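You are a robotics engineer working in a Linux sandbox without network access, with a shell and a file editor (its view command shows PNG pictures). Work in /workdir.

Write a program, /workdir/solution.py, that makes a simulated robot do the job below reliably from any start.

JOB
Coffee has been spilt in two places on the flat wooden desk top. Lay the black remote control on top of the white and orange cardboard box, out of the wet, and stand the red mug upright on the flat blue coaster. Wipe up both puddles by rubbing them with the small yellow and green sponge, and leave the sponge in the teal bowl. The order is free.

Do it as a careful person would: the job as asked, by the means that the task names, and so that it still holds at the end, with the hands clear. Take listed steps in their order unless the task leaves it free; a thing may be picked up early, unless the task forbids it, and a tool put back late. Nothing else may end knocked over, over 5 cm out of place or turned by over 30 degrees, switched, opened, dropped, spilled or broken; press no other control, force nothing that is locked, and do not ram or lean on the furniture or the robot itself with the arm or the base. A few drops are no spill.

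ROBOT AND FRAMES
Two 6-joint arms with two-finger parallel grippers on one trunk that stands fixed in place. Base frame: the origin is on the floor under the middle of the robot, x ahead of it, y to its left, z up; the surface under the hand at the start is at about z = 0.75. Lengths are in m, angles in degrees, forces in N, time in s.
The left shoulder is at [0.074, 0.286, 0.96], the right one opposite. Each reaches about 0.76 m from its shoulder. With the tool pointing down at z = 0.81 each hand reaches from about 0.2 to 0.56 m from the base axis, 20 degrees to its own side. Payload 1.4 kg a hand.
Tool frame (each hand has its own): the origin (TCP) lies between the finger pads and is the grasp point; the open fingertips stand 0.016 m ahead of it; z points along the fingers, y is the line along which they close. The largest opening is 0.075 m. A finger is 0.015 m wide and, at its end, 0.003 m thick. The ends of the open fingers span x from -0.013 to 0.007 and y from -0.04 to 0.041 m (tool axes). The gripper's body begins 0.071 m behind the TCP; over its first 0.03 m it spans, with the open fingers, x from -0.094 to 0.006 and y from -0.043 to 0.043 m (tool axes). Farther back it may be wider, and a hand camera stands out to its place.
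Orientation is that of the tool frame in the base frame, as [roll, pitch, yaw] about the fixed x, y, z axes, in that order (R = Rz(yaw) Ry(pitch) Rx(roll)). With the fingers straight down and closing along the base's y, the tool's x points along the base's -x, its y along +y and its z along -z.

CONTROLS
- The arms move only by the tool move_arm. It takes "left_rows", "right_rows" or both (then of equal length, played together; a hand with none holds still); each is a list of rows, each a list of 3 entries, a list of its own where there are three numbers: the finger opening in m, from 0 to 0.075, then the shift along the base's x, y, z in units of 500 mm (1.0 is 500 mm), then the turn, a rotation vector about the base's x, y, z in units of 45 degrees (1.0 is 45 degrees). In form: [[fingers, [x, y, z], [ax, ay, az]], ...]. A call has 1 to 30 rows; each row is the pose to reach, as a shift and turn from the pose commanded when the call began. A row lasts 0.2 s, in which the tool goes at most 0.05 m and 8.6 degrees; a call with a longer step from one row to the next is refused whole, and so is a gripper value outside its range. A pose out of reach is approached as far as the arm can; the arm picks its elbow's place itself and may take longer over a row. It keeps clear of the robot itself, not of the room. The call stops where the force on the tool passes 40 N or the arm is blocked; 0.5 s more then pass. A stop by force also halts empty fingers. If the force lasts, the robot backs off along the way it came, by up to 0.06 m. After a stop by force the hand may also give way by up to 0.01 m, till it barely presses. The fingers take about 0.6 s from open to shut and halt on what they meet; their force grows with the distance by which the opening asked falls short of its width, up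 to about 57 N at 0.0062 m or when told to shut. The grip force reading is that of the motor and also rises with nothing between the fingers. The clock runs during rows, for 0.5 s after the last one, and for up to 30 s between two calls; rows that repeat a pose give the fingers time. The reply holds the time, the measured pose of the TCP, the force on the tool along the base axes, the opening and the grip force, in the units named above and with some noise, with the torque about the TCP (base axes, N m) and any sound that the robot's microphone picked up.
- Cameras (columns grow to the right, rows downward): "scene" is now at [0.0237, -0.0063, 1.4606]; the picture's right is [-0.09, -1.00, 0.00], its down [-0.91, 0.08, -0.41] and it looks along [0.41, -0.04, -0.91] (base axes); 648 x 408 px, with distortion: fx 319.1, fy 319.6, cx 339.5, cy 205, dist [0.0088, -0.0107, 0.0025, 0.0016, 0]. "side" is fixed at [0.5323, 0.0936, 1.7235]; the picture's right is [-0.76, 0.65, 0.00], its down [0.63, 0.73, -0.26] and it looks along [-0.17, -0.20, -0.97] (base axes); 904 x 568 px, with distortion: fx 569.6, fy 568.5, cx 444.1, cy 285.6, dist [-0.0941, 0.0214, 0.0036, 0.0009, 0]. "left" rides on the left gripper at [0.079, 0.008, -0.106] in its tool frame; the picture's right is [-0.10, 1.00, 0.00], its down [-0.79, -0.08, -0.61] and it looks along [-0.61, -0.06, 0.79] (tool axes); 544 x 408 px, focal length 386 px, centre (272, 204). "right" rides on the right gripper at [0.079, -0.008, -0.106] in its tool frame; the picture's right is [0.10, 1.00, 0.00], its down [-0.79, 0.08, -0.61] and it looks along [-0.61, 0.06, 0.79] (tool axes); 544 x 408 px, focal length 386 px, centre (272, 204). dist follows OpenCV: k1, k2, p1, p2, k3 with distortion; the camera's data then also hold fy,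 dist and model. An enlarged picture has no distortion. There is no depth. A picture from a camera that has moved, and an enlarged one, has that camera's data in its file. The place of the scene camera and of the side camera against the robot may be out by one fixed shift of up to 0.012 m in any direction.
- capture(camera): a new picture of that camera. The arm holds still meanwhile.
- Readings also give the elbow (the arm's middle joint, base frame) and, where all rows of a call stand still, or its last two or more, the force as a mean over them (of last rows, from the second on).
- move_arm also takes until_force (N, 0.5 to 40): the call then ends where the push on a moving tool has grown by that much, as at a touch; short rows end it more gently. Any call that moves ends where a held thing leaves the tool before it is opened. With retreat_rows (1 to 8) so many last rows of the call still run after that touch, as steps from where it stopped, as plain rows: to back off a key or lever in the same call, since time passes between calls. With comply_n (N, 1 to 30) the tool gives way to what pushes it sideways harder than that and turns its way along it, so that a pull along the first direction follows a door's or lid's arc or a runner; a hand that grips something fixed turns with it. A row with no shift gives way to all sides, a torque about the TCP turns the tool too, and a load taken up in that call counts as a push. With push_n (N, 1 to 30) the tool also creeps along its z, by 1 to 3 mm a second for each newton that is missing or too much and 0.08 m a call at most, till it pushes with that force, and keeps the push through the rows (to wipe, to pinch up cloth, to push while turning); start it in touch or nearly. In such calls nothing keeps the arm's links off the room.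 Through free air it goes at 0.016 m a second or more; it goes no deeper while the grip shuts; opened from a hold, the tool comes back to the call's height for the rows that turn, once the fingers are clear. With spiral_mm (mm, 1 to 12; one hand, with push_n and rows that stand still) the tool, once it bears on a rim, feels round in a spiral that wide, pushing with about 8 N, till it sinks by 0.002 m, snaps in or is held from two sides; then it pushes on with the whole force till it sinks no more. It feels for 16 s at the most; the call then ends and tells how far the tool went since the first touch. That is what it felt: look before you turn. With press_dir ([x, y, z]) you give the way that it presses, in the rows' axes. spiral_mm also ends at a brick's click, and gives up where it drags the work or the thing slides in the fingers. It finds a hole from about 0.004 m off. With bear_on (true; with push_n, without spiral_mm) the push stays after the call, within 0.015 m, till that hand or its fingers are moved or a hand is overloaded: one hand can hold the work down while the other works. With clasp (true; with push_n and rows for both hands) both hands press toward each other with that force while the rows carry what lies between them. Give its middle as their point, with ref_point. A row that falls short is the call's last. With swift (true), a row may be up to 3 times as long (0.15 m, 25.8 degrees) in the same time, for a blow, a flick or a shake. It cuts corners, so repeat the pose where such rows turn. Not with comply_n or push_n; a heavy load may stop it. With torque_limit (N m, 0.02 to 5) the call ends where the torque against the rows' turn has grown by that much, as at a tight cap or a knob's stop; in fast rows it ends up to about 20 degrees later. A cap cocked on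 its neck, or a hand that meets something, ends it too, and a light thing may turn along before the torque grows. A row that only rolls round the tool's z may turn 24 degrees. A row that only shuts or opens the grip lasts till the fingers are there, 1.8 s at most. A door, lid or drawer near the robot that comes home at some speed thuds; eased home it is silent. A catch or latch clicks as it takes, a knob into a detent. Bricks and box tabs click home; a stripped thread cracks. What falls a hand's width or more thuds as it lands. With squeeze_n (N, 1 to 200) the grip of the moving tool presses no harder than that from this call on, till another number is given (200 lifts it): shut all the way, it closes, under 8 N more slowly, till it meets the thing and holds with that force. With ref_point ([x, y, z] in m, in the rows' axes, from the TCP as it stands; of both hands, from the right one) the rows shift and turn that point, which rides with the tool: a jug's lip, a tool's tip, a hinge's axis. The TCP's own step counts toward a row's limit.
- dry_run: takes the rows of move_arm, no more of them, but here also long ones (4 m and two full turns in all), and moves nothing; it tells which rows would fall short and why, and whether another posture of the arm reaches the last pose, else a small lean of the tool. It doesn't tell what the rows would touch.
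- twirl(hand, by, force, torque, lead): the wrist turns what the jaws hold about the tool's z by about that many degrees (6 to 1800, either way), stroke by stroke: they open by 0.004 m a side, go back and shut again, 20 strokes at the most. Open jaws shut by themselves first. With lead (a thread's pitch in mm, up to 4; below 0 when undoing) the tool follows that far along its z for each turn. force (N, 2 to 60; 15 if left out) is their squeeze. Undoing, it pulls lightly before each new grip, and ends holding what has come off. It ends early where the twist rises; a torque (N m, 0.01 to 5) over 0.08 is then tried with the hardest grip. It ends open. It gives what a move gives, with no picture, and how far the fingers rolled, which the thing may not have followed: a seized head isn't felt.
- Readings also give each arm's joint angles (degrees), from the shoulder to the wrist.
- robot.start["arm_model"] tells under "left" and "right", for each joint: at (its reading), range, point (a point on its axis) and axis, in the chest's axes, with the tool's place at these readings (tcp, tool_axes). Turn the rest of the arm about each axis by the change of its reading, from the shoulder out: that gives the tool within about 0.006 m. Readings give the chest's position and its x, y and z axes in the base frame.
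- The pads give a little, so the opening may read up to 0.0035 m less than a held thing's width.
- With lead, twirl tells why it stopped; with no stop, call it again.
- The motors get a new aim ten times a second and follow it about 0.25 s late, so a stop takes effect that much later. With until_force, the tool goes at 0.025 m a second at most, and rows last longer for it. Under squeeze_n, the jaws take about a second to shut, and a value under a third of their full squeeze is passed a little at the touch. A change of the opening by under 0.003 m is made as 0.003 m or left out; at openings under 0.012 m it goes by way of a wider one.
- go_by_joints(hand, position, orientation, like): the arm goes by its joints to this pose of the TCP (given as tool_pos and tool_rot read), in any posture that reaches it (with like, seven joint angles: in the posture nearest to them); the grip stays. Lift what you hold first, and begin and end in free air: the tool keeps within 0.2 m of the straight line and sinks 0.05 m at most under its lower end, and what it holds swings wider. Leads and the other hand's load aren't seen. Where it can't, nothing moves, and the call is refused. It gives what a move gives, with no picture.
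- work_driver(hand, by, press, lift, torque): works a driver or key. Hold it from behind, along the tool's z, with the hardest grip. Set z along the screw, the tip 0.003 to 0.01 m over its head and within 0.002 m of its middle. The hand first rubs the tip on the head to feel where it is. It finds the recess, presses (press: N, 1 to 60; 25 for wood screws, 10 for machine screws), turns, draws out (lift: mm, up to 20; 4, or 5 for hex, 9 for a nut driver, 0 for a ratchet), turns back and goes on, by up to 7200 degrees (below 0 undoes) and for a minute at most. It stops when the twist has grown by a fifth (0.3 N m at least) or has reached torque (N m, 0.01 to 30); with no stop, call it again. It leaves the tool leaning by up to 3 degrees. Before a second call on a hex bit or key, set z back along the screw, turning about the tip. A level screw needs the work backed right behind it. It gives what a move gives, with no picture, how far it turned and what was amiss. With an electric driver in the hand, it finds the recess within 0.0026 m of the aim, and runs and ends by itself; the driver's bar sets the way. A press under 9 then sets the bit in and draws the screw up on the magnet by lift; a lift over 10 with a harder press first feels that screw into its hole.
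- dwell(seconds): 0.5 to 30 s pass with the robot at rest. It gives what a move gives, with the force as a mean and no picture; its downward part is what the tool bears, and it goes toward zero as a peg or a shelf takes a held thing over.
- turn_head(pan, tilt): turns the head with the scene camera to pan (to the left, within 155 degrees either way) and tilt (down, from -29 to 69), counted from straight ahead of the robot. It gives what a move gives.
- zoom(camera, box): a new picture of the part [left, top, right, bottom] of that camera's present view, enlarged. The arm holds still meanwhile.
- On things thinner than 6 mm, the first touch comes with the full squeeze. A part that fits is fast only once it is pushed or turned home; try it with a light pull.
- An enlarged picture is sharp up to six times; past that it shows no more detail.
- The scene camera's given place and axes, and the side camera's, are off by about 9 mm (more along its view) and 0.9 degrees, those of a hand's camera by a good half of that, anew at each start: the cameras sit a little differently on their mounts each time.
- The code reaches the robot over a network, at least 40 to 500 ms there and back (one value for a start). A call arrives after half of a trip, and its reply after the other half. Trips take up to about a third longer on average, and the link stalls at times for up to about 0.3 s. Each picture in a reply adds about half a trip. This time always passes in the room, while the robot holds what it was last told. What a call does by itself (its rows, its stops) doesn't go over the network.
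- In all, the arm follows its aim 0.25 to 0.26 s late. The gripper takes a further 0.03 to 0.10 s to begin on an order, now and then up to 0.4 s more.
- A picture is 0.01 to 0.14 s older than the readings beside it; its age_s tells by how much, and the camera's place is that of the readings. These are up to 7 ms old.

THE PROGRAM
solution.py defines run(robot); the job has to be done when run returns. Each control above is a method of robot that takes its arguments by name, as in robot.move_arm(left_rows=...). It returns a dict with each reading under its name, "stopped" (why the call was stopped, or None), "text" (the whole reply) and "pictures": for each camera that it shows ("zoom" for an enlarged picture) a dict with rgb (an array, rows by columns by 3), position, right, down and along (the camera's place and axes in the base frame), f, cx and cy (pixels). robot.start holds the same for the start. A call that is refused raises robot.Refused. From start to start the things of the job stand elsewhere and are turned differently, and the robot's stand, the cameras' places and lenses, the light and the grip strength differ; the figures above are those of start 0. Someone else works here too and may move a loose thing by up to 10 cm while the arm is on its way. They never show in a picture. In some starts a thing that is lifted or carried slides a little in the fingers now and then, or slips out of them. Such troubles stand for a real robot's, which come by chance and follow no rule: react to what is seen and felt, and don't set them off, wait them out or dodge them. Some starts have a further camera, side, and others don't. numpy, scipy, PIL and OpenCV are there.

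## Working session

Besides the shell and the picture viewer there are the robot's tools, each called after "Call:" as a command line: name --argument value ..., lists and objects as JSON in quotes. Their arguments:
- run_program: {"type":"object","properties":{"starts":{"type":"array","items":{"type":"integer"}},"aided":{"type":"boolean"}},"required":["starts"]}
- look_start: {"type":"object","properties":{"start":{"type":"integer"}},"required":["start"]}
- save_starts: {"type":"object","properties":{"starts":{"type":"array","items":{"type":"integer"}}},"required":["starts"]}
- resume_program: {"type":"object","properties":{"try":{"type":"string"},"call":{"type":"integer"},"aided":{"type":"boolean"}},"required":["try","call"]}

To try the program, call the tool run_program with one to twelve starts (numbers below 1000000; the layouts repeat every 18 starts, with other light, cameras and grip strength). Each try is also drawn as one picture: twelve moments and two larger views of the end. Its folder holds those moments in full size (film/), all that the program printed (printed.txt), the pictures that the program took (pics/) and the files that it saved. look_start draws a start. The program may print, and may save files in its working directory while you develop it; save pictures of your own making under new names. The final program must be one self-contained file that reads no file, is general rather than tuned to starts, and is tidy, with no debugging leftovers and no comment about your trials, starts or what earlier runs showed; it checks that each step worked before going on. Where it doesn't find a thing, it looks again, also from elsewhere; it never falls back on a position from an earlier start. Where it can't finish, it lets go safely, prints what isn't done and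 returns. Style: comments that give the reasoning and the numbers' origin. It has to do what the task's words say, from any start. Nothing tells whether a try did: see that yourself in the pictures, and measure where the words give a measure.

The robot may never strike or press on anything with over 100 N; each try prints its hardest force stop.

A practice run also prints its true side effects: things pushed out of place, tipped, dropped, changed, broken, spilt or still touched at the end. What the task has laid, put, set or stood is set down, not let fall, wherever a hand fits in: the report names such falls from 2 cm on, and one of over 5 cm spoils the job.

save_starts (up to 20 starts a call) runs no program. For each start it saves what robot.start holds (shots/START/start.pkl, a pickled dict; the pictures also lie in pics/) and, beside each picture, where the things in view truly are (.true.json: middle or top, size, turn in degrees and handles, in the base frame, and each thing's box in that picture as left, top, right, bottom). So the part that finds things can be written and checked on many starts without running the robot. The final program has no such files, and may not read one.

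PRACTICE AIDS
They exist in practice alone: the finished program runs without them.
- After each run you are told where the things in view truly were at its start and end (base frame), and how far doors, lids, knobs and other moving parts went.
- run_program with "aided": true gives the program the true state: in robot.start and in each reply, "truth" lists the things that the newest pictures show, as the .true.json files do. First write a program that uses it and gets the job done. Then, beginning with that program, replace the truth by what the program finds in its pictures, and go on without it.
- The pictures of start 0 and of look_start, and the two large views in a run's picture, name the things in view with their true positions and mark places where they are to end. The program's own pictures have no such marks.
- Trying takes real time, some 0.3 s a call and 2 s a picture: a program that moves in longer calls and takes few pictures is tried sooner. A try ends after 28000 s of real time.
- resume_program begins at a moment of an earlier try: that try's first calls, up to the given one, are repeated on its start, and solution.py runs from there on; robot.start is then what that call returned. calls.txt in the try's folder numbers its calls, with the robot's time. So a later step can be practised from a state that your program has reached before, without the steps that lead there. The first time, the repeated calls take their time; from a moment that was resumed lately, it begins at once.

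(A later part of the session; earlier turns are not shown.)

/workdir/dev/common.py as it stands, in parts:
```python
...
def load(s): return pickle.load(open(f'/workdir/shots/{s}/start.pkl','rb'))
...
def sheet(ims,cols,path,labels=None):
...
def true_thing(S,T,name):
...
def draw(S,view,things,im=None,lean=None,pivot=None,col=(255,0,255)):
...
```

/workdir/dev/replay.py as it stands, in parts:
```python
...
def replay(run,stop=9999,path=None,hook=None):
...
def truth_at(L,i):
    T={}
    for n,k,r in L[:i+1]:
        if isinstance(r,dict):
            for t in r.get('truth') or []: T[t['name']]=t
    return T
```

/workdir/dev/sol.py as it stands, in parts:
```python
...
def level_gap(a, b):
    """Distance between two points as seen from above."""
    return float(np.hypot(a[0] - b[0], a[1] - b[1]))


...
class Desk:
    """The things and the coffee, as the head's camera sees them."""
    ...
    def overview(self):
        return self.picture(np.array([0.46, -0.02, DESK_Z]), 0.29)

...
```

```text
While standing the mug on the coaster: the left arm was stopped: stopped in row 5 (left hand): the held thing left the tool; the commanded pose is now the measured one.
While laying the remote on the box: something has been moved.
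While laying the remote on the box: the left hand has met something on its way down.
  STOP 309.4 stopped in row 2 (right hand): the held thing left the tool; the comma
Not done: laying the remote on the box.

start 30: the program ran to its end; ended at 239 s after 191 calls; force stops 0; side effects: none; picture: runs/014_start30/film.png
truly, at the start (base frame, m): remote control middle [0.49, 0.0, 0.76], turned -90.0 degrees; thermal box middle [0.494, 0.156, 0.783], turned -84.0 degrees; mug middle [0.36, 0.131, 0.8], turned 89.0 degrees; printed coaster middle [0.632, 0.126, 0.76], turned -65.0 degrees; sponge middle [0.362, -0.213, 0.766]; food bowl middle [0.507, -0.262, 0.771], turned -162.0 degrees; remote control dimmer key middle [0.485, -0.009, 0.771], slid to -0.0 (shut 0.0, open 0.002); remote control brighter key middle [0.51, 0.009, 0.771], slid to -0.0 (shut 0.0, open 0.002); remote control input key middle [0.535, -0.009, 0.771], slid to -0.0 (shut 0.0, open 0.002); remote control power key middle [0.558, 0.009, 0.771], slid to -0.0 (shut 0.0, open 0.002); black keyboard mute key middle [0.45, 0.372, 0.774], slid to -0.0 (shut 0.0, open 0.004); black keyboard number pad enter key middle [0.469, 0.372, 0.774], slid to -0.0 (shut 0.0, open 0.004); black keyboard number pad dot key middle [0.45, 0.391, 0.774], slid to -0.0 (shut 0.0, open 0.004); black keyboard calc key middle [0.488, 0.373, 0.774], slid to -0.0 (shut 0.0, open 0.004); black keyboard number pad three key middle [0.469, 0.391, 0.774], slid to -0.0 (shut 0.0, open 0.004); black keyboard plus key middle [0.507, 0.373, 0.774], slid to -0.0 (shut 0.0, open 0.004)
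truly, at the end (base frame, m): remote control middle [0.493, 0.148, 0.823], turned -17.0 degrees; thermal box middle [0.494, 0.156, 0.783], turned -84.0 degrees; mug middle [0.616, 0.139, 0.814], turned 153.0 degrees; printed coaster middle [0.632, 0.126, 0.76], turned -65.0 degrees; sponge middle [0.506, -0.262, 0.781]; food bowl middle [0.507, -0.262, 0.771], turned -162.0 degrees; gamepad right stick middle [0.352, 0.498, 0.799], turned to -0.0 degrees (shut -20.0, open 20.0); gamepad left stick middle [0.343, 0.541, 0.799], turned to -0.0 degrees (shut -20.0, open 20.0); gamepad two key middle [0.375, 0.474, 0.79], slid to -0.0 (shut 0.0, open 0.002); gamepad one key middle [0.38, 0.489, 0.79], slid to -0.0 (shut 0.0, open 0.002); gamepad pause key middle [0.374, 0.525, 0.791], slid to -0.0 (shut 0.0, open 0.002); gamepad middle [0.341, 0.519, 0.773], turned -78.0 degrees; gamepad cross key middle [0.36, 0.568, 0.791], slid to -0.0 (shut 0.0, open 0.002); black keyboard right key middle [0.449, 0.429, 0.774], slid to -0.0 (shut 0.0, open 0.004); black keyboard down key middle [0.448, 0.448, 0.774], slid to -0.0 (shut 0.0, open 0.004); black keyboard number pad zero key middle [0.449, 0.41, 0.774], slid to -0.0 (shut 0.0, open 0.004)
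truly, parts that move: remote control dimmer key slides from 0 (shut) to 2 (open) mm: -0 at the start, -0 to -0 on the way, -0 at the end; remote control brighter key slides from 0 (shut) to 2 (open) mm: -0 at the start, -0 to -0 on the way, -0 at the end; remote control input key slides from 0 (shut) to 2 (open) mm: -0 at the start, -0 to -0 on the way, -0 at the end; remote control power key slides from 0 (shut) to 2 (open) mm: -0 at the start, -0 to -0 on the way, -0 at the end; black keyboard mute key slides from 0 (shut) to 4 (open) mm: -0 at the start, -0 to -0 on the way, -0 at the end; black keyboard number pad enter key slides from 0 (shut) to 4 (open) mm: -0 at the start, -0 to -0 on the way, -0 at the end; black keyboard number pad dot key slides from 0 (shut) to 4 (open) mm: -0 at the start, -0 to -0 on the way, -0 at the end; black keyboard calc key slides from 0 (shut) to 4 (open) mm: -0 at the start, -0 to -0 on the way, -0 at the end
  STOP 152.9 stopped in row 2 (right hand): the held thing left the tool; the comma
All is done.

start 32: the program ran to its end; ended at 243 s after 195 calls; force stops 0; side effects: none; picture: runs/014_start32/film.png
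truly, at the start (base frame, m): remote control middle [0.444, -0.056, 0.76], turned 91.0 degrees; thermal box middle [0.436, 0.194, 0.783], turned -91.0 degrees; mug middle [0.315, 0.145, 0.8], turned 77.0 degrees; printed coaster middle [0.569, 0.144, 0.76], turned 6.0 degrees; sponge middle [0.308, -0.219, 0.766]; food bowl middle [0.527, -0.308, 0.771], turned 105.0 degrees; remote control power key middle [0.376, -0.066, 0.771], slid to -0.0 (shut 0.0, open 0.002); remote control input key middle [0.399, -0.048, 0.771], slid to -0.0 (shut 0.0, open 0.002); remote control brighter key middle [0.424, -0.065, 0.771], slid to -0.0 (shut 0.0, open 0.002); remote control dimmer key middle [0.449, -0.047, 0.771], slid to -0.0 (shut 0.0, open 0.002); black keyboard mute key middle [0.4, 0.322, 0.774], slid to -0.0 (shut 0.0, open 0.004); black keyboard number pad enter key middle [0.419, 0.322, 0.774], slid to -0.0 (shut 0.0, open 0.004); black keyboard calc key middle [0.438, 0.323, 0.774], slid to -0.0 (shut 0.0, open 0.004); black keyboard number pad dot key middle [0.4, 0.341, 0.774], slid to -0.0 (shut 0.0, open 0.004); black keyboard number pad three key middle [0.419, 0.341, 0.774], slid to -0.0 (shut 0.0, open 0.004); black keyboard plus key middle [0.457, 0.323, 0.774], slid to -0.0 (shut 0.0, open 0.004)
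truly, at the end (base frame, m): remote control middle [0.442, 0.198, 0.823], turned 1.0 degrees; thermal box middle [0.436, 0.194, 0.783], turned -91.0 degrees; mug middle [0.557, 0.133, 0.814], turned -148.0 degrees; printed coaster middle [0.569, 0.144, 0.76], turned 6.0 degrees; sponge middle [0.528, -0.31, 0.776]; food bowl middle [0.527, -0.308, 0.771], turned 105.0 degrees; gamepad right stick middle [0.302, 0.448, 0.799], turned to -0.0 degrees (shut -20.0, open 20.0); gamepad left stick middle [0.293, 0.491, 0.799], turned to -0.0 degrees (shut -20.0, open 20.0); gamepad pause key middle [0.324, 0.475, 0.791], slid to -0.0 (shut 0.0, open 0.002); gamepad middle [0.291, 0.469, 0.773], turned -78.0 degrees; gamepad cross key middle [0.31, 0.518, 0.791], slid to -0.0 (shut 0.0, open 0.002); black keyboard left key middle [0.398, 0.417, 0.774], slid to -0.0 (shut 0.0, open 0.004); black keyboard right ctrl key middle [0.397, 0.436, 0.774], slid to -0.0 (shut 0.0, open 0.004); black keyboard down key middle [0.398, 0.398, 0.774], slid to -0.0 (shut 0.0, open 0.004); black keyboard fn key middle [0.397, 0.455, 0.774], slid to -0.0 (shut 0.0, open 0.004); black keyboard right key middle [0.399, 0.379, 0.774], slid to -0.0 (shut 0.0, open 0.004)
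truly, parts that move: remote control power key slides from 0 (shut) to 2 (open) mm: -0 at the start, -0 to -0 on the way, -0 at the end; remote control input key slides from 0 (shut) to 2 (open) mm: -0 at the start, -0 to -0 on the way, -0 at the end; remote control brighter key slides from 0 (shut) to 2 (open) mm: -0 at the start, -0 to -0 on the way, -0 at the end; remote control dimmer key slides from 0 (shut) to 2 (open) mm: -0 at the start, -0 to -0 on the way, -0 at the end; black keyboard mute key slides from 0 (shut) to 4 (open) mm: -0 at the start, -0 to -0 on the way, -0 at the end; black keyboard number pad enter key slides from 0 (shut) to 4 (open) mm: -0 at the start, -0 to -0 on the way, -0 at the end; black keyboard calc key slides from 0 (shut) to 4 (open) mm: -0 at the start, -0 to -0 on the way, -0 at the end; black keyboard number pad dot key slides from 0 (shut) to 4 (open) mm: -0 at the start, -0 to -0 on the way, -0 at the end
  STOP 148.2 stopped in row 4 (right hand): the held thing left the tool; the comma
All is done.

start 36: the program ran to its end; ended at 226 s after 189 calls; force stops 0; side effects: none; picture: runs/014_start36/film.png
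truly, at the start (base frame, m): remote control middle [0.49, -0.05, 0.76], turned -90.0 degrees; thermal box middle [0.48, 0.12, 0.783], turned -90.0 degrees; mug middle [0.349, 0.097, 0.8], turned -83.0 degrees; printed coaster middle [0.625, 0.105, 0.76], turned 37.0 degrees; sponge middle [0.354, -0.278, 0.766]; food bowl middle [0.508, -0.328, 0.771], turned -167.0 degrees; remote control dimmer key middle [0.485, -0.059, 0.771], slid to -0.0 (shut 0.0, open 0.002); remote control brighter key middle [0.51, -0.041, 0.771], slid to -0.0 (shut 0.0, open 0.002); remote control input key middle [0.535, -0.059, 0.771], slid to -0.0 (shut 0.0, open 0.002); remote control power key middle [0.558, -0.041, 0.771], slid to -0.0 (shut 0.0, open 0.002); black keyboard mute key middle [0.45, 0.322, 0.774], slid to -0.0 (shut 0.0, open 0.004); black keyboard number pad enter key middle [0.469, 0.322, 0.774], slid to -0.0 (shut 0.0, open 0.004); black keyboard number pad dot key middle [0.45, 0.341, 0.774], slid to -0.0 (shut 0.0, open 0.004); black keyboard calc key middle [0.488, 0.323, 0.774], slid to -0.0 (shut 0.0, open 0.004); black keyboard number pad three key middle [0.469, 0.341, 0.774], slid to -0.0 (shut 0.0, open 0.004); black keyboard number pad zero key middle [0.449, 0.36, 0.774], slid to -0.0 (shut 0.0, open 0.004)
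truly, at the end (base frame, m): remote control middle [0.489, 0.127, 0.823], turned -178.0 degrees; thermal box middle [0.48, 0.12, 0.783], turned -90.0 degrees; mug middle [0.618, 0.085, 0.814], turned -118.0 degrees; printed coaster middle [0.625, 0.105, 0.76], turned 37.0 degrees; sponge middle [0.506, -0.33, 0.783]; food bowl middle [0.508, -0.328, 0.771], turned -167.0 degrees; gamepad right stick middle [0.352, 0.448, 0.799], turned to -0.0 degrees (shut -20.0, open 20.0); gamepad left stick middle [0.343, 0.491, 0.799], turned to -0.0 degrees (shut -20.0, open 20.0); gamepad two key middle [0.375, 0.424, 0.79], slid to -0.0 (shut 0.0, open 0.002); gamepad pause key middle [0.374, 0.475, 0.791], slid to -0.0 (shut 0.0, open 0.002); gamepad one key middle [0.38, 0.439, 0.79], slid to -0.0 (shut 0.0, open 0.002); gamepad middle [0.341, 0.469, 0.773], turned -78.0 degrees; gamepad cross key middle [0.36, 0.518, 0.791], slid to -0.0 (shut 0.0, open 0.002); black keyboard right ctrl key middle [0.447, 0.436, 0.774], slid to -0.0 (shut 0.0, open 0.004); black keyboard fn key middle [0.447, 0.455, 0.774], slid to -0.0 (shut 0.0, open 0.004); black keyboard left key middle [0.448, 0.417, 0.774], slid to -0.0 (shut 0.0, open 0.004)
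truly, parts that move: remote control dimmer key slides from 0 (shut) to 2 (open) mm: -0 at the start, -0 to -0 on the way, -0 at the end; remote control brighter key slides from 0 (shut) to 2 (open) mm: -0 at the start, -0 to -0 on the way, -0 at the end; remote control input key slides from 0 (shut) to 2 (open) mm: -0 at the start, -0 to -0 on the way, -0 at the end; remote control power key slides from 0 (shut) to 2 (open) mm: -0 at the start, -0 to -0 on the way, -0 at the end; black keyboard mute key slides from 0 (shut) to 4 (open) mm: -0 at the start, -0 to -0 on the way, -0 at the end; black keyboard number pad enter key slides from 0 (shut) to 4 (open) mm: -0 at the start, -0 to -0 on the way, -0 at the end; black keyboard number pad dot key slides from 0 (shut) to 4 (open) mm: -0 at the start, -0 to -0 on the way, -0 at the end; black keyboard calc key slides from 0 (shut) to 4 (open) mm: -0 at the start, -0 to -0 on the way, -0 at the end
  STOP 137.4 stopped in row 2 (right hand): the held thing left the tool; the comma
All is done.

start 39: the program ran to its end; ended at 233 s after 170 calls; force stops 0; side effects: none; picture: runs/014_start39/film.png
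truly, at the start (base frame, m): remote control middle [0.49, 0.05, 0.76], turned -90.0 degrees; thermal box middle [0.482, 0.183, 0.783], turned 86.0 degrees; mug middle [0.352, 0.247, 0.8], turned -56.0 degrees; printed coaster middle [0.61, 0.15, 0.76], turned -176.0 degrees; sponge middle [0.361, -0.19, 0.766]; food bowl middle [0.505, -0.214, 0.771], turned 7.0 degrees; remote control dimmer key middle [0.485, 0.041, 0.771], slid to -0.0 (shut 0.0, open 0.002); remote control brighter key middle [0.51, 0.059, 0.771], slid to -0.0 (shut 0.0, open 0.002); remote control input key middle [0.535, 0.041, 0.771], slid to -0.0 (shut 0.0, open 0.002); remote control power key middle [0.558, 0.059, 0.771], slid to -0.0 (shut 0.0, open 0.002); black keyboard mute key middle [0.45, 0.422, 0.774], slid to -0.0 (shut 0.0, open 0.004); black keyboard number pad enter key middle [0.469, 0.422, 0.774], slid to -0.0 (shut 0.0, open 0.004); black keyboard number pad dot key middle [0.45, 0.441, 0.774], slid to -0.0 (shut 0.0, open 0.004); black keyboard calc key middle [0.488, 0.423, 0.774], slid to -0.0 (shut 0.0, open 0.004); black keyboard number pad three key middle [0.469, 0.441, 0.774], slid to -0.0 (shut 0.0, open 0.004); black keyboard plus key middle [0.507, 0.423, 0.774], slid to -0.0 (shut 0.0, open 0.004)
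truly, at the end (base frame, m): remote control middle [0.486, 0.184, 0.823], turned -11.0 degrees; thermal box middle [0.482, 0.183, 0.783], turned 86.0 degrees; mug middle [0.629, 0.165, 0.814], turned 27.0 degrees; printed coaster middle [0.61, 0.15, 0.76], turned -176.0 degrees; sponge middle [0.506, -0.212, 0.775]; food bowl middle [0.506, -0.214, 0.771], turned 7.0 degrees; gamepad right stick middle [0.352, 0.548, 0.799], turned to -0.0 degrees (shut -20.0, open 20.0); gamepad two key middle [0.375, 0.524, 0.79], slid to -0.0 (shut 0.0, open 0.002); gamepad one key middle [0.38, 0.539, 0.79], slid to -0.0 (shut 0.0, open 0.002); gamepad left stick middle [0.343, 0.591, 0.799], turned to -0.0 degrees (shut -20.0, open 20.0); gamepad pause key middle [0.374, 0.575, 0.791], slid to -0.0 (shut 0.0, open 0.002); gamepad middle [0.341, 0.569, 0.773], turned -78.0 degrees; gamepad cross key middle [0.36, 0.618, 0.791], slid to -0.0 (shut 0.0, open 0.002); black keyboard number pad dot key middle [0.45, 0.441, 0.774], slid to -0.0 (shut 0.0, open 0.004); black keyboard number pad zero key middle [0.449, 0.46, 0.774], slid to -0.0 (shut 0.0, open 0.004); black keyboard mute key middle [0.45, 0.422, 0.774], slid to -0.0 (shut 0.0, open 0.004)
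truly, parts that move: remote control dimmer key slides from 0 (shut) to 2 (open) mm: -0 at the start, -0 to -0 on the way, -0 at the end; remote control brighter key slides from 0 (shut) to 2 (open) mm: -0 at the start, -0 to -0 on the way, -0 at the end; remote control input key slides from 0 (shut) to 2 (open) mm: -0 at the start, -0 to -0 on the way, -0 at the end; remote control power key slides from 0 (shut) to 2 (open) mm: -0 at the start, -0 to -0 on the way, -0 at the end; black keyboard mute key slides from 0 (shut) to 4 (open) mm: -0 at the start, -0 to -0 on the way, -0 at the end; black keyboard number pad enter key slides from 0 (shut) to 4 (open) mm: -0 at the start, -0 to -0 on the way, -0 at the end; black keyboard number pad dot key slides from 0 (shut) to 4 (open) mm: -0 at the start, -0 to -0 on the way, -0 at the end; black keyboard calc key slides from 0 (shut) to 4 (open) mm: -0 at the start, -0 to -0 on the way, -0 at the end
  STOP 126.5 stopped in row 2 (right hand): the held thing left the tool; the comma
All is done.

start 40: the program ran to its end; ended at 189 s after 123 calls; force stops 0; side effects: sponge was laid on the spill, not wiped over it; picture: runs/014_start40/film.png
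truly, at the start (base frame, m): remote control middle [0.494, -0.061, 0.76], turned -83.0 degrees; thermal box middle [0.413, 0.202, 0.783], turned -159.0 degrees; mug middle [0.452, 0.04, 0.8], turned 170.0 degrees; printed coaster middle [0.614, 0.077, 0.76], turned -5.0 degrees; sponge middle [0.351, -0.214, 0.766]; food bowl middle [0.445, -0.358, 0.771], turned -81.0 degrees; remote control dimmer key middle [0.49, -0.071, 0.771], slid to -0.0 (shut 0.0, open 0.002); remote control brighter key middle [0.513, -0.05, 0.771], slid to -0.0 (shut 0.0, open 0.002); remote control input key middle [0.54, -0.065, 0.771], slid to -0.0 (shut 0.0, open 0.002); remote control power key middle [0.561, -0.044, 0.771], slid to -0.0 (shut 0.0, open 0.002); black keyboard mute key middle [0.45, 0.322, 0.774], slid to -0.0 (shut 0.0, open 0.004); lower boom arm middle [0.65, -0.456, 1.029], turned to -0.0 degrees (shut -25.0, open 20.0); black keyboard number pad enter key middle [0.469, 0.322, 0.774], slid to -0.0 (shut 0.0, open 0.004); black keyboard number pad dot key middle [0.45, 0.341, 0.774], slid to -0.0 (shut 0.0, open 0.004); black keyboard calc key middle [0.488, 0.323, 0.774], slid to -0.0 (shut 0.0, open 0.004); leather wallet middle [0.663, -0.137, 0.757]
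truly, at the end (base frame, m): remote control middle [0.415, 0.203, 0.823], turned -68.0 degrees; thermal box middle [0.413, 0.202, 0.783], turned -159.0 degrees; mug middle [0.606, 0.089, 0.814], turned 131.0 degrees; printed coaster middle [0.614, 0.077, 0.76], turned -4.0 degrees; sponge middle [0.351, -0.214, 0.766]; food bowl middle [0.445, -0.358, 0.771], turned -81.0 degrees; gamepad right stick middle [0.352, 0.448, 0.799], turned to -0.0 degrees (shut -20.0, open 20.0); gamepad left stick middle [0.343, 0.491, 0.799], turned to -0.0 degrees (shut -20.0, open 20.0); gamepad two key middle [0.375, 0.424, 0.79], slid to -0.0 (shut 0.0, open 0.002); gamepad pause key middle [0.374, 0.475, 0.791], slid to -0.0 (shut 0.0, open 0.002); gamepad one key middle [0.38, 0.439, 0.79], slid to -0.0 (shut 0.0, open 0.002); gamepad cross key middle [0.36, 0.518, 0.791], slid to -0.0 (shut 0.0, open 0.002); gamepad middle [0.341, 0.469, 0.773], turned -78.0 degrees; black keyboard right ctrl key middle [0.447, 0.436, 0.774], slid to -0.0 (shut 0.0, open 0.004); black keyboard fn key middle [0.447, 0.455, 0.774], slid to -0.0 (shut 0.0, open 0.004); black keyboard left key middle [0.448, 0.417, 0.774], slid to -0.0 (shut 0.0, open 0.004)
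truly, parts that move: remote control dimmer key slides from 0 (shut) to 2 (open) mm: -0 at the start, -0 to -0 on the way, -0 at the end; remote control brighter key slides from 0 (shut) to 2 (open) mm: -0 at the start, -0 to -0 on the way, -0 at the end; remote control input key slides from 0 (shut) to 2 (open) mm: -0 at the start, -0 to -0 on the way, -0 at the end; remote control power key slides from 0 (shut) to 2 (open) mm: -0 at the start, -0 to -0 on the way, -0 at the end; black keyboard mute key slides from 0 (shut) to 4 (open) mm: -0 at the start, -0 to -0 on the way, -0 at the end; lower boom arm turns from -25 (shut) to 20 (open) degrees: -0 at the start, -0 to -0 on the way, -0 at the end; black keyboard number pad enter key slides from 0 (shut) to 4 (open) mm: -0 at the start, -0 to -0 on the way, -0 at the end; black keyboard number pad dot key slides from 0 (shut) to 4 (open) mm: -0 at the start, -0 to -0 on the way, -0 at the end
While wiping up the coffee: something has been moved.
While wiping up the coffee: something has been moved.
While wiping up the coffee: something has been moved.
While wiping up the coffee: something has been moved.
Not done: wiping up the coffee.

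start 45: the program ran to its end; ended at 293 s after 194 calls; force stops 0; side effects: none; picture: runs/014_start45/film.png
truly, at the start (base frame, m): remote control middle [0.54, 0.05, 0.76], turned -90.0 degrees; thermal box middle [0.525, 0.31, 0.783], turned -162.0 degrees; mug middle [0.402, 0.165, 0.8], turned 177.0 degrees; printed coaster middle [0.696, 0.173, 0.76], turned -105.0 degrees; sponge middle [0.406, -0.198, 0.766]; food bowl middle [0.555, -0.214, 0.771], turned -82.0 degrees; remote control dimmer key middle [0.535, 0.041, 0.771], slid to -0.0 (shut 0.0, open 0.002); remote control brighter key middle [0.56, 0.059, 0.771], slid to -0.0 (shut 0.0, open 0.002); remote control input key middle [0.585, 0.041, 0.771], slid to -0.0 (shut 0.0, open 0.002); remote control power key middle [0.608, 0.059, 0.771], slid to -0.0 (shut 0.0, open 0.002); black keyboard mute key middle [0.5, 0.422, 0.774], slid to -0.0 (shut 0.0, open 0.004); black keyboard number pad enter key middle [0.519, 0.422, 0.774], slid to -0.0 (shut 0.0, open 0.004); black keyboard number pad dot key middle [0.5, 0.441, 0.774], slid to -0.0 (shut 0.0, open 0.004); black keyboard calc key middle [0.538, 0.423, 0.774], slid to -0.0 (shut 0.0, open 0.004); black keyboard number pad three key middle [0.519, 0.441, 0.774], slid to -0.0 (shut 0.0, open 0.004); black keyboard number pad zero key middle [0.499, 0.46, 0.774], slid to -0.0 (shut 0.0, open 0.004)
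truly, at the end (base frame, m): remote control middle [0.524, 0.295, 0.823], turned -71.0 degrees; thermal box middle [0.525, 0.31, 0.783], turned -162.0 degrees; mug middle [0.677, 0.158, 0.814], turned -155.0 degrees; printed coaster middle [0.698, 0.172, 0.76], turned -103.0 degrees; sponge middle [0.555, -0.216, 0.78]; food bowl middle [0.555, -0.214, 0.771], turned -82.0 degrees; gamepad right stick middle [0.402, 0.548, 0.799], turned to -0.0 degrees (shut -20.0, open 20.0); gamepad two key middle [0.425, 0.524, 0.79], slid to -0.0 (shut 0.0, open 0.002); gamepad left stick middle [0.393, 0.591, 0.799], turned to -0.0 degrees (shut -20.0, open 20.0); gamepad one key middle [0.43, 0.539, 0.79], slid to -0.0 (shut 0.0, open 0.002); gamepad middle [0.391, 0.569, 0.773], turned -78.0 degrees; gamepad pause key middle [0.424, 0.575, 0.791], slid to -0.0 (shut 0.0, open 0.002); gamepad cross key middle [0.41, 0.618, 0.791], slid to -0.0 (shut 0.0, open 0.002); black keyboard mute key middle [0.5, 0.422, 0.774], slid to -0.0 (shut 0.0, open 0.004); black keyboard number pad dot key middle [0.5, 0.441, 0.774], slid to -0.0 (shut 0.0, open 0.004); black keyboard number pad zero key middle [0.499, 0.46, 0.774], slid to -0.0 (shut 0.0, open 0.004)
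truly, parts that move: remote control dimmer key slides from 0 (shut) to 2 (open) mm: -0 at the start, -0 to -0 on the way, -0 at the end; remote control brighter key slides from 0 (shut) to 2 (open) mm: -0 at the start, -0 to -0 on the way, -0 at the end; remote control input key slides from 0 (shut) to 2 (open) mm: -0 at the start, -0 to -0 on the way, -0 at the end; remote control power key slides from 0 (shut) to 2 (open) mm: -0 at the start, -0 to -0 on the way, -0 at the end; black keyboard mute key slides from 0 (shut) to 4 (open) mm: -0 at the start, -0 to -0 on the way, -0 at the end; black keyboard number pad enter key slides from 0 (shut) to 4 (open) mm: -0 at the start, -0 to -0 on the way, -0 at the end; black keyboard number pad dot key slides from 0 (shut) to 4 (open) mm: -0 at the start, -0 to -0 on the way, -0 at the end; black keyboard calc key slides from 0 (shut) to 4 (open) mm: -0 at the start, -0 to -0 on the way, -0 at the end
  STOP 38.6 stopped in row 18 (left hand): the held thing left the tool; the comma
While standing the mug on the coaster: the left arm was stopped: stopped in row 18 (left hand): the held thing left the tool; the commanded pose is now the measured one.
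While laying the remote on the box: something has been moved.
While laying the remote on the box: something has been moved.
All is done.

start 52: the program ran to its end; ended at 330 s after 198 calls; force stops 0; side effects: none; picture: runs/014_start52/film.png
truly, at the start (base frame, m): remote control middle [0.54, 0.05, 0.76], turned -90.0 degrees; thermal box middle [0.5, 0.289, 0.783], turned -139.0 degrees; mug middle [0.471, 0.139, 0.8], turned 3.0 degrees; printed coaster middle [0.691, 0.217, 0.76], turned -52.0 degrees; sponge middle [0.398, -0.099, 0.766]; food bowl middle [0.449, -0.271, 0.771], turned 84.0 degrees; remote control dimmer key middle [0.535, 0.041, 0.771], slid to -0.0 (shut 0.0, open 0.002); remote control brighter key middle [0.56, 0.059, 0.771], slid to -0.0 (shut 0.0, open 0.002); remote control input key middle [0.585, 0.041, 0.771], slid to -0.0 (shut 0.0, open 0.002); remote control power key middle [0.608, 0.059, 0.771], slid to -0.0 (shut 0.0, open 0.002)
truly, at the end (base frame, m): remote control middle [0.496, 0.279, 0.823], turned -51.0 degrees; thermal box middle [0.5, 0.289, 0.783], turned -139.0 degrees; mug middle [0.711, 0.204, 0.814], turned -28.0 degrees; printed coaster middle [0.691, 0.217, 0.76], turned -52.0 degrees; sponge middle [0.449, -0.271, 0.781]; food bowl middle [0.449, -0.271, 0.771], turned 84.0 degrees; gamepad right stick middle [0.402, 0.548, 0.799], turned to -0.0 degrees (shut -20.0, open 20.0); gamepad two key middle [0.425, 0.524, 0.79], slid to -0.0 (shut 0.0, open 0.002); gamepad left stick middle [0.393, 0.591, 0.799], turned to -0.0 degrees (shut -20.0, open 20.0); gamepad one key middle [0.43, 0.539, 0.79], slid to -0.0 (shut 0.0, open 0.002); gamepad middle [0.391, 0.569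, 0.773], turned -78.0 degrees; gamepad pause key middle [0.424, 0.575, 0.791], slid to -0.0 (shut 0.0, open 0.002); gamepad cross key middle [0.41, 0.618, 0.791], slid to -0.0 (shut 0.0, open 0.002); remote control brighter key middle [0.506, 0.298, 0.834], slid to -0.0 (shut 0.0, open 0.002); black keyboard number pad dot key middle [0.5, 0.441, 0.774], slid to -0.0 (shut 0.0, open 0.004); black keyboard mute key middle [0.5, 0.422, 0.774], slid to -0.0 (shut 0.0, open 0.004)
truly, parts that move: remote control dimmer key slides from 0 (shut) to 2 (open) mm: -0 at the start, -0 to -0 on the way, -0 at the end; remote control brighter key slides from 0 (shut) to 2 (open) mm: -0 at the start, -0 to -0 on the way, -0 at the end; remote control input key slides from 0 (shut) to 2 (open) mm: -0 at the start, -0 to -0 on the way, -0 at the end; remote control power key slides from 0 (shut) to 2 (open) mm: -0 at the start, -0 to -0 on the way, -0 at the end; gamepad right stick turns from -20 (shut) to 20 (open) degrees: 0 at the start, 0 to 0 on the way, -0 at the end; gamepad two key slides from 0 (shut) to 2 (open) mm: -0 at the start, -0 to -0 on the way, -0 at the end; gamepad left stick turns from -20 (shut) to 20 (open) degrees: 0 at the start, 0 to 0 on the way, -0 at the end; gamepad one key slides from 0 (shut) to 2 (open) mm: -0 at the start, -0 to -0 on the way, -0 at the end
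While laying the remote on the box: the fingers didn't close properly on the remote.
All is done.

start 53: the program ran to its end; ended at 232 s after 176 calls; force stops 0; side effects: none; picture: runs/014_start53/film.png
truly, at the start (base frame, m): remote control middle [0.49, -0.05, 0.76], turned -90.0 degrees; thermal box middle [0.441, 0.185, 0.783], turned -148.0 degrees; mug middle [0.349, 0.027, 0.8], turned -90.0 degrees; printed coaster middle [0.65, 0.048, 0.76], turned -103.0 degrees; sponge middle [0.344, -0.279, 0.766]; food bowl middle [0.493, -0.31, 0.771], turned 98.0 degrees; remote control dimmer key middle [0.485, -0.059, 0.771], slid to -0.0 (shut 0.0, open 0.002); remote control brighter key middle [0.51, -0.041, 0.771], slid to -0.0 (shut 0.0, open 0.002); remote control input key middle [0.535, -0.059, 0.771], slid to -0.0 (shut 0.0, open 0.002); remote control power key middle [0.558, -0.041, 0.771], slid to -0.0 (shut 0.0, open 0.002); black keyboard mute key middle [0.45, 0.322, 0.774], slid to -0.0 (shut 0.0, open 0.004); black keyboard number pad enter key middle [0.469, 0.322, 0.774], slid to -0.0 (shut 0.0, open 0.004); black keyboard number pad dot key middle [0.45, 0.341, 0.774], slid to -0.0 (shut 0.0, open 0.004); black keyboard calc key middle [0.488, 0.323, 0.774], slid to -0.0 (shut 0.0, open 0.004); black keyboard number pad three key middle [0.469, 0.341, 0.774], slid to -0.0 (shut 0.0, open 0.004); black keyboard number pad zero key middle [0.449, 0.36, 0.774], slid to -0.0 (shut 0.0, open 0.004)
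truly, at the end (base frame, m): remote control middle [0.446, 0.175, 0.823], turned -57.0 degrees; thermal box middle [0.441, 0.185, 0.783], turned -148.0 degrees; mug middle [0.647, 0.037, 0.814], turned -119.0 degrees; printed coaster middle [0.65, 0.048, 0.76], turned -103.0 degrees; sponge middle [0.492, -0.309, 0.778]; food bowl middle [0.493, -0.31, 0.771], turned 98.0 degrees; gamepad right stick middle [0.352, 0.448, 0.799], turned to -0.0 degrees (shut -20.0, open 20.0); gamepad left stick middle [0.343, 0.491, 0.799], turned to -0.0 degrees (shut -20.0, open 20.0); gamepad pause key middle [0.374, 0.475, 0.791], slid to -0.0 (shut 0.0, open 0.002); gamepad middle [0.341, 0.469, 0.773], turned -78.0 degrees; gamepad cross key middle [0.36, 0.518, 0.791], slid to -0.0 (shut 0.0, open 0.002); black keyboard right ctrl key middle [0.447, 0.436, 0.774], slid to -0.0 (shut 0.0, open 0.004); black keyboard left key middle [0.448, 0.417, 0.774], slid to -0.0 (shut 0.0, open 0.004); black keyboard fn key middle [0.447, 0.455, 0.774], slid to -0.0 (shut 0.0, open 0.004); black keyboard down key middle [0.448, 0.398, 0.774], slid to -0.0 (shut 0.0, open 0.004); black keyboard right alt key middle [0.446, 0.474, 0.774], slid to -0.0 (shut 0.0, open 0.004)
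truly, parts that move: remote control dimmer key slides from 0 (shut) to 2 (open) mm: -0 at the start, -0 to -0 on the way, -0 at the end; remote control brighter key slides from 0 (shut) to 2 (open) mm: -0 at the start, -0 to -0 on the way, -0 at the end; remote control input key slides from 0 (shut) to 2 (open) mm: -0 at the start, -0 to -0 on the way, -0 at the end; remote control power key slides from 0 (shut) to 2 (open) mm: -0 at the start, -0 to -0 on the way, -0 at the end; black keyboard mute key slides from 0 (shut) to 4 (open) mm: -0 at the start, -0 to -0 on the way, -0 at the end; black keyboard number pad enter key slides from 0 (shut) to 4 (open) mm: -0 at the start, -0 to -0 on the way, -0 at the end; black keyboard number pad dot key slides from 0 (shut) to 4 (open) mm: -0 at the start, -0 to -0 on the way, -0 at the end; black keyboard calc key slides from 0 (shut) to 4 (open) mm: -0 at the start, -0 to -0 on the way, -0 at the end
  STOP 134.6 stopped in row 3 (right hand): the held thing left the tool; the comma
  STOP 160.1 stopped in row 5 (right hand): the held thing left the tool; the comma
  STOP 166.3 stopped in row 4 (right hand): the held thing left the tool; the comma
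All is done.

start 57: the program ran to its end; ended at 215 s after 166 calls; force stops 0; side effects: none; picture: runs/014_start57/film.png
truly, at the start (base frame, m): remote control middle [0.49, 0.05, 0.76], turned -90.0 degrees; thermal box middle [0.482, 0.183, 0.783], turned 86.0 degrees; mug middle [0.352, 0.247, 0.8], turned -56.0 degrees; printed coaster middle [0.61, 0.15, 0.76], turned -176.0 degrees; sponge middle [0.361, -0.19, 0.766]; food bowl middle [0.505, -0.214, 0.771], turned 7.0 degrees; remote control dimmer key middle [0.485, 0.041, 0.771], slid to -0.0 (shut 0.0, open 0.002); remote control brighter key middle [0.51, 0.059, 0.771], slid to -0.0 (shut 0.0, open 0.002); remote control input key middle [0.535, 0.041, 0.771], slid to -0.0 (shut 0.0, open 0.002); remote control power key middle [0.558, 0.059, 0.771], slid to -0.0 (shut 0.0, open 0.002); lower boom arm middle [0.65, -0.356, 1.029], turned to -0.0 degrees (shut -25.0, open 20.0); black keyboard mute key middle [0.45, 0.422, 0.774], slid to -0.0 (shut 0.0, open 0.004); upper boom arm middle [0.648, -0.068, 1.251], turned to -0.0 degrees (shut -20.0, open 45.0); black keyboard number pad enter key middle [0.469, 0.422, 0.774], slid to -0.0 (shut 0.0, open 0.004); black keyboard number pad dot key middle [0.45, 0.441, 0.774], slid to -0.0 (shut 0.0, open 0.004); black keyboard calc key middle [0.488, 0.423, 0.774], slid to -0.0 (shut 0.0, open 0.004)
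truly, at the end (base frame, m): remote control middle [0.486, 0.18, 0.823], turned -9.0 degrees; thermal box middle [0.482, 0.183, 0.783], turned 86.0 degrees; mug middle [0.626, 0.163, 0.814], turned 18.0 degrees; printed coaster middle [0.61, 0.15, 0.76], turned -176.0 degrees; sponge middle [0.505, -0.214, 0.779]; food bowl middle [0.505, -0.214, 0.771], turned 7.0 degrees; gamepad right stick middle [0.352, 0.548, 0.799], turned to -0.0 degrees (shut -20.0, open 20.0); gamepad two key middle [0.375, 0.524, 0.79], slid to -0.0 (shut 0.0, open 0.002); gamepad one key middle [0.38, 0.539, 0.79], slid to -0.0 (shut 0.0, open 0.002); gamepad left stick middle [0.343, 0.591, 0.799], turned to -0.0 degrees (shut -20.0, open 20.0); gamepad pause key middle [0.374, 0.575, 0.791], slid to -0.0 (shut 0.0, open 0.002); gamepad middle [0.341, 0.569, 0.773], turned -78.0 degrees; gamepad cross key middle [0.36, 0.618, 0.791], slid to -0.0 (shut 0.0, open 0.002); black keyboard number pad dot key middle [0.45, 0.441, 0.774], slid to -0.0 (shut 0.0, open 0.004); black keyboard number pad zero key middle [0.449, 0.46, 0.774], slid to -0.0 (shut 0.0, open 0.004); black keyboard mute key middle [0.45, 0.422, 0.774], slid to -0.0 (shut 0.0, open 0.004)
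truly, parts that move: remote control dimmer key slides from 0 (shut) to 2 (open) mm: -0 at the start, -0 to -0 on the way, -0 at the end; remote control brighter key slides from 0 (shut) to 2 (open) mm: -0 at the start, -0 to -0 on the way, -0 at the end; remote control input key slides from 0 (shut) to 2 (open) mm: -0 at the start, -0 to -0 on the way, -0 at the end; remote control power key slides from 0 (shut) to 2 (open) mm: -0 at the start, -0 to -0 on the way, -0 at the end; lower boom arm turns from -25 (shut) to 20 (open) degrees: -0 at the start, -0 to -0 on the way, -0 at the end; black keyboard mute key slides from 0 (shut) to 4 (open) mm: -0 at the start, -0 to -0 on the way, -0 at the end; upper boom arm turns from -20 (shut) to 45 (open) degrees: -0 at the start, -0 to -0 on the way, -0 at the end; black keyboard number pad enter key slides from 0 (shut) to 4 (open) mm: -0 at the start, -0 to -0 on the way, -0 at the end
While laying the remote on the box: something has been moved.
  STOP 131.6 stopped in row 4 (right hand): the held thing left the tool; the comma
All is done.
```

```bash
cd /workdir/dev; cat > chg.py <<'E'
"""every has_changed==True in these runs: which thing, and the truth"""
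from replay import *
ims=[];labs=[]
for run in sys.argv[1:]:
    def hook(S,R):
        f=S.Desk.has_changed; g=S.Desk.survey; last={}
        def survey(self,view=None,names=S.NAMES):
            view=view or self.overview(); last['v']=view; last['s']=g(self,view,names); return last['s']
        def hc(self,name):
            before=dict(self.things); r=f(self,name)
            if r:
                T=truth_at(R.L,R.i); v=last['v']; ch=[n for n in last['s']&set(before) if S.level_gap(before[n].foot,self.things[n].foot)>.012]
                print(run,R.i,name,'seen' if name in last['s'] else 'UNSEEN',[(n,before[n].foot.round(3),self.things[n].foot.round(3),round(float(self.things[n].support),2),true_thing(S,T,n).foot.round(3) if n!='wallet' else 0) for n in ch])
                im=(255*(v.rgb/255.)**.7).astype(np.uint8); im[v.hidden>0]=im[v.hidden>0]*0.75+(0,0,60)
                im=draw(S,v,[before[n] for n in ch or [name]],im,col=(0,255,0)); ims.append(draw(S,v,[self.things[n] for n in ch],im)); labs.append(f'{run[-2:]}:{R.i}')
            return r
        S.Desk.has_changed=hc; S.Desk.survey=survey
    import io,contextlib
    replay(run,hook=hook)
pickle.dump((ims,labs),open(f'/tmp/chg_{sys.argv[1]}.pkl','wb'))
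E
(python chg.py 014_start{29,57} > /tmp/a.txt &); python chg.py 014_start{40,45} | grep -v While; sleep 12; grep -v While /tmp/a.txt; python - <<'E'
from common import *
a,b=pickle.load(open('/tmp/chg_014_start29.pkl','rb')); c,d=pickle.load(open('/tmp/chg_014_start40.pkl','rb'))
ims=a+c[:1]+c[4:]; labs=b+d[:1]+d[4:]
sheet([cv2.resize(i,None,fx=.8,fy=.8,interpolation=cv2.INTER_AREA) for i in ims],3,'a.png',labs)
E
```

```text
014_start40 105 sponge seen [('bowl', array([ 0.436, -0.347,  0.75 ]), array([0.571, 0.436, 0.75 ]), 0.43, array([ 0.445, -0.358,  0.75 ]))]
014_start40 110 sponge seen [('bowl', array([ 0.435, -0.347,  0.75 ]), array([0.575, 0.348, 0.75 ]), 0.42, array([ 0.445, -0.358,  0.75 ]))]
014_start40 115 sponge seen [('bowl', array([ 0.435, -0.347,  0.75 ]), array([0.573, 0.301, 0.75 ]), 0.45, array([ 0.445, -0.358,  0.75 ]))]
014_start40 120 sponge seen [('bowl', array([ 0.435, -0.347,  0.75 ]), array([0.572, 0.302, 0.75 ]), 0.44, array([ 0.445, -0.358,  0.75 ]))]
014_start45 70 remote seen [('wallet', array([ 0.696, -0.041,  0.75 ]), array([ 0.67 , -0.037,  0.75 ]), 0.73, 0)]
014_start45 75 remote seen [('wallet', array([ 0.695, -0.041,  0.75 ]), array([ 0.67 , -0.037,  0.75 ]), 0.73, 0)]Traceback (most recent call last):
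  File "<stdin>", line 2, in <module>
FileNotFoundError: [Errno 2] No such file or directory: '/tmp/chg_014_start29.pkl'
```

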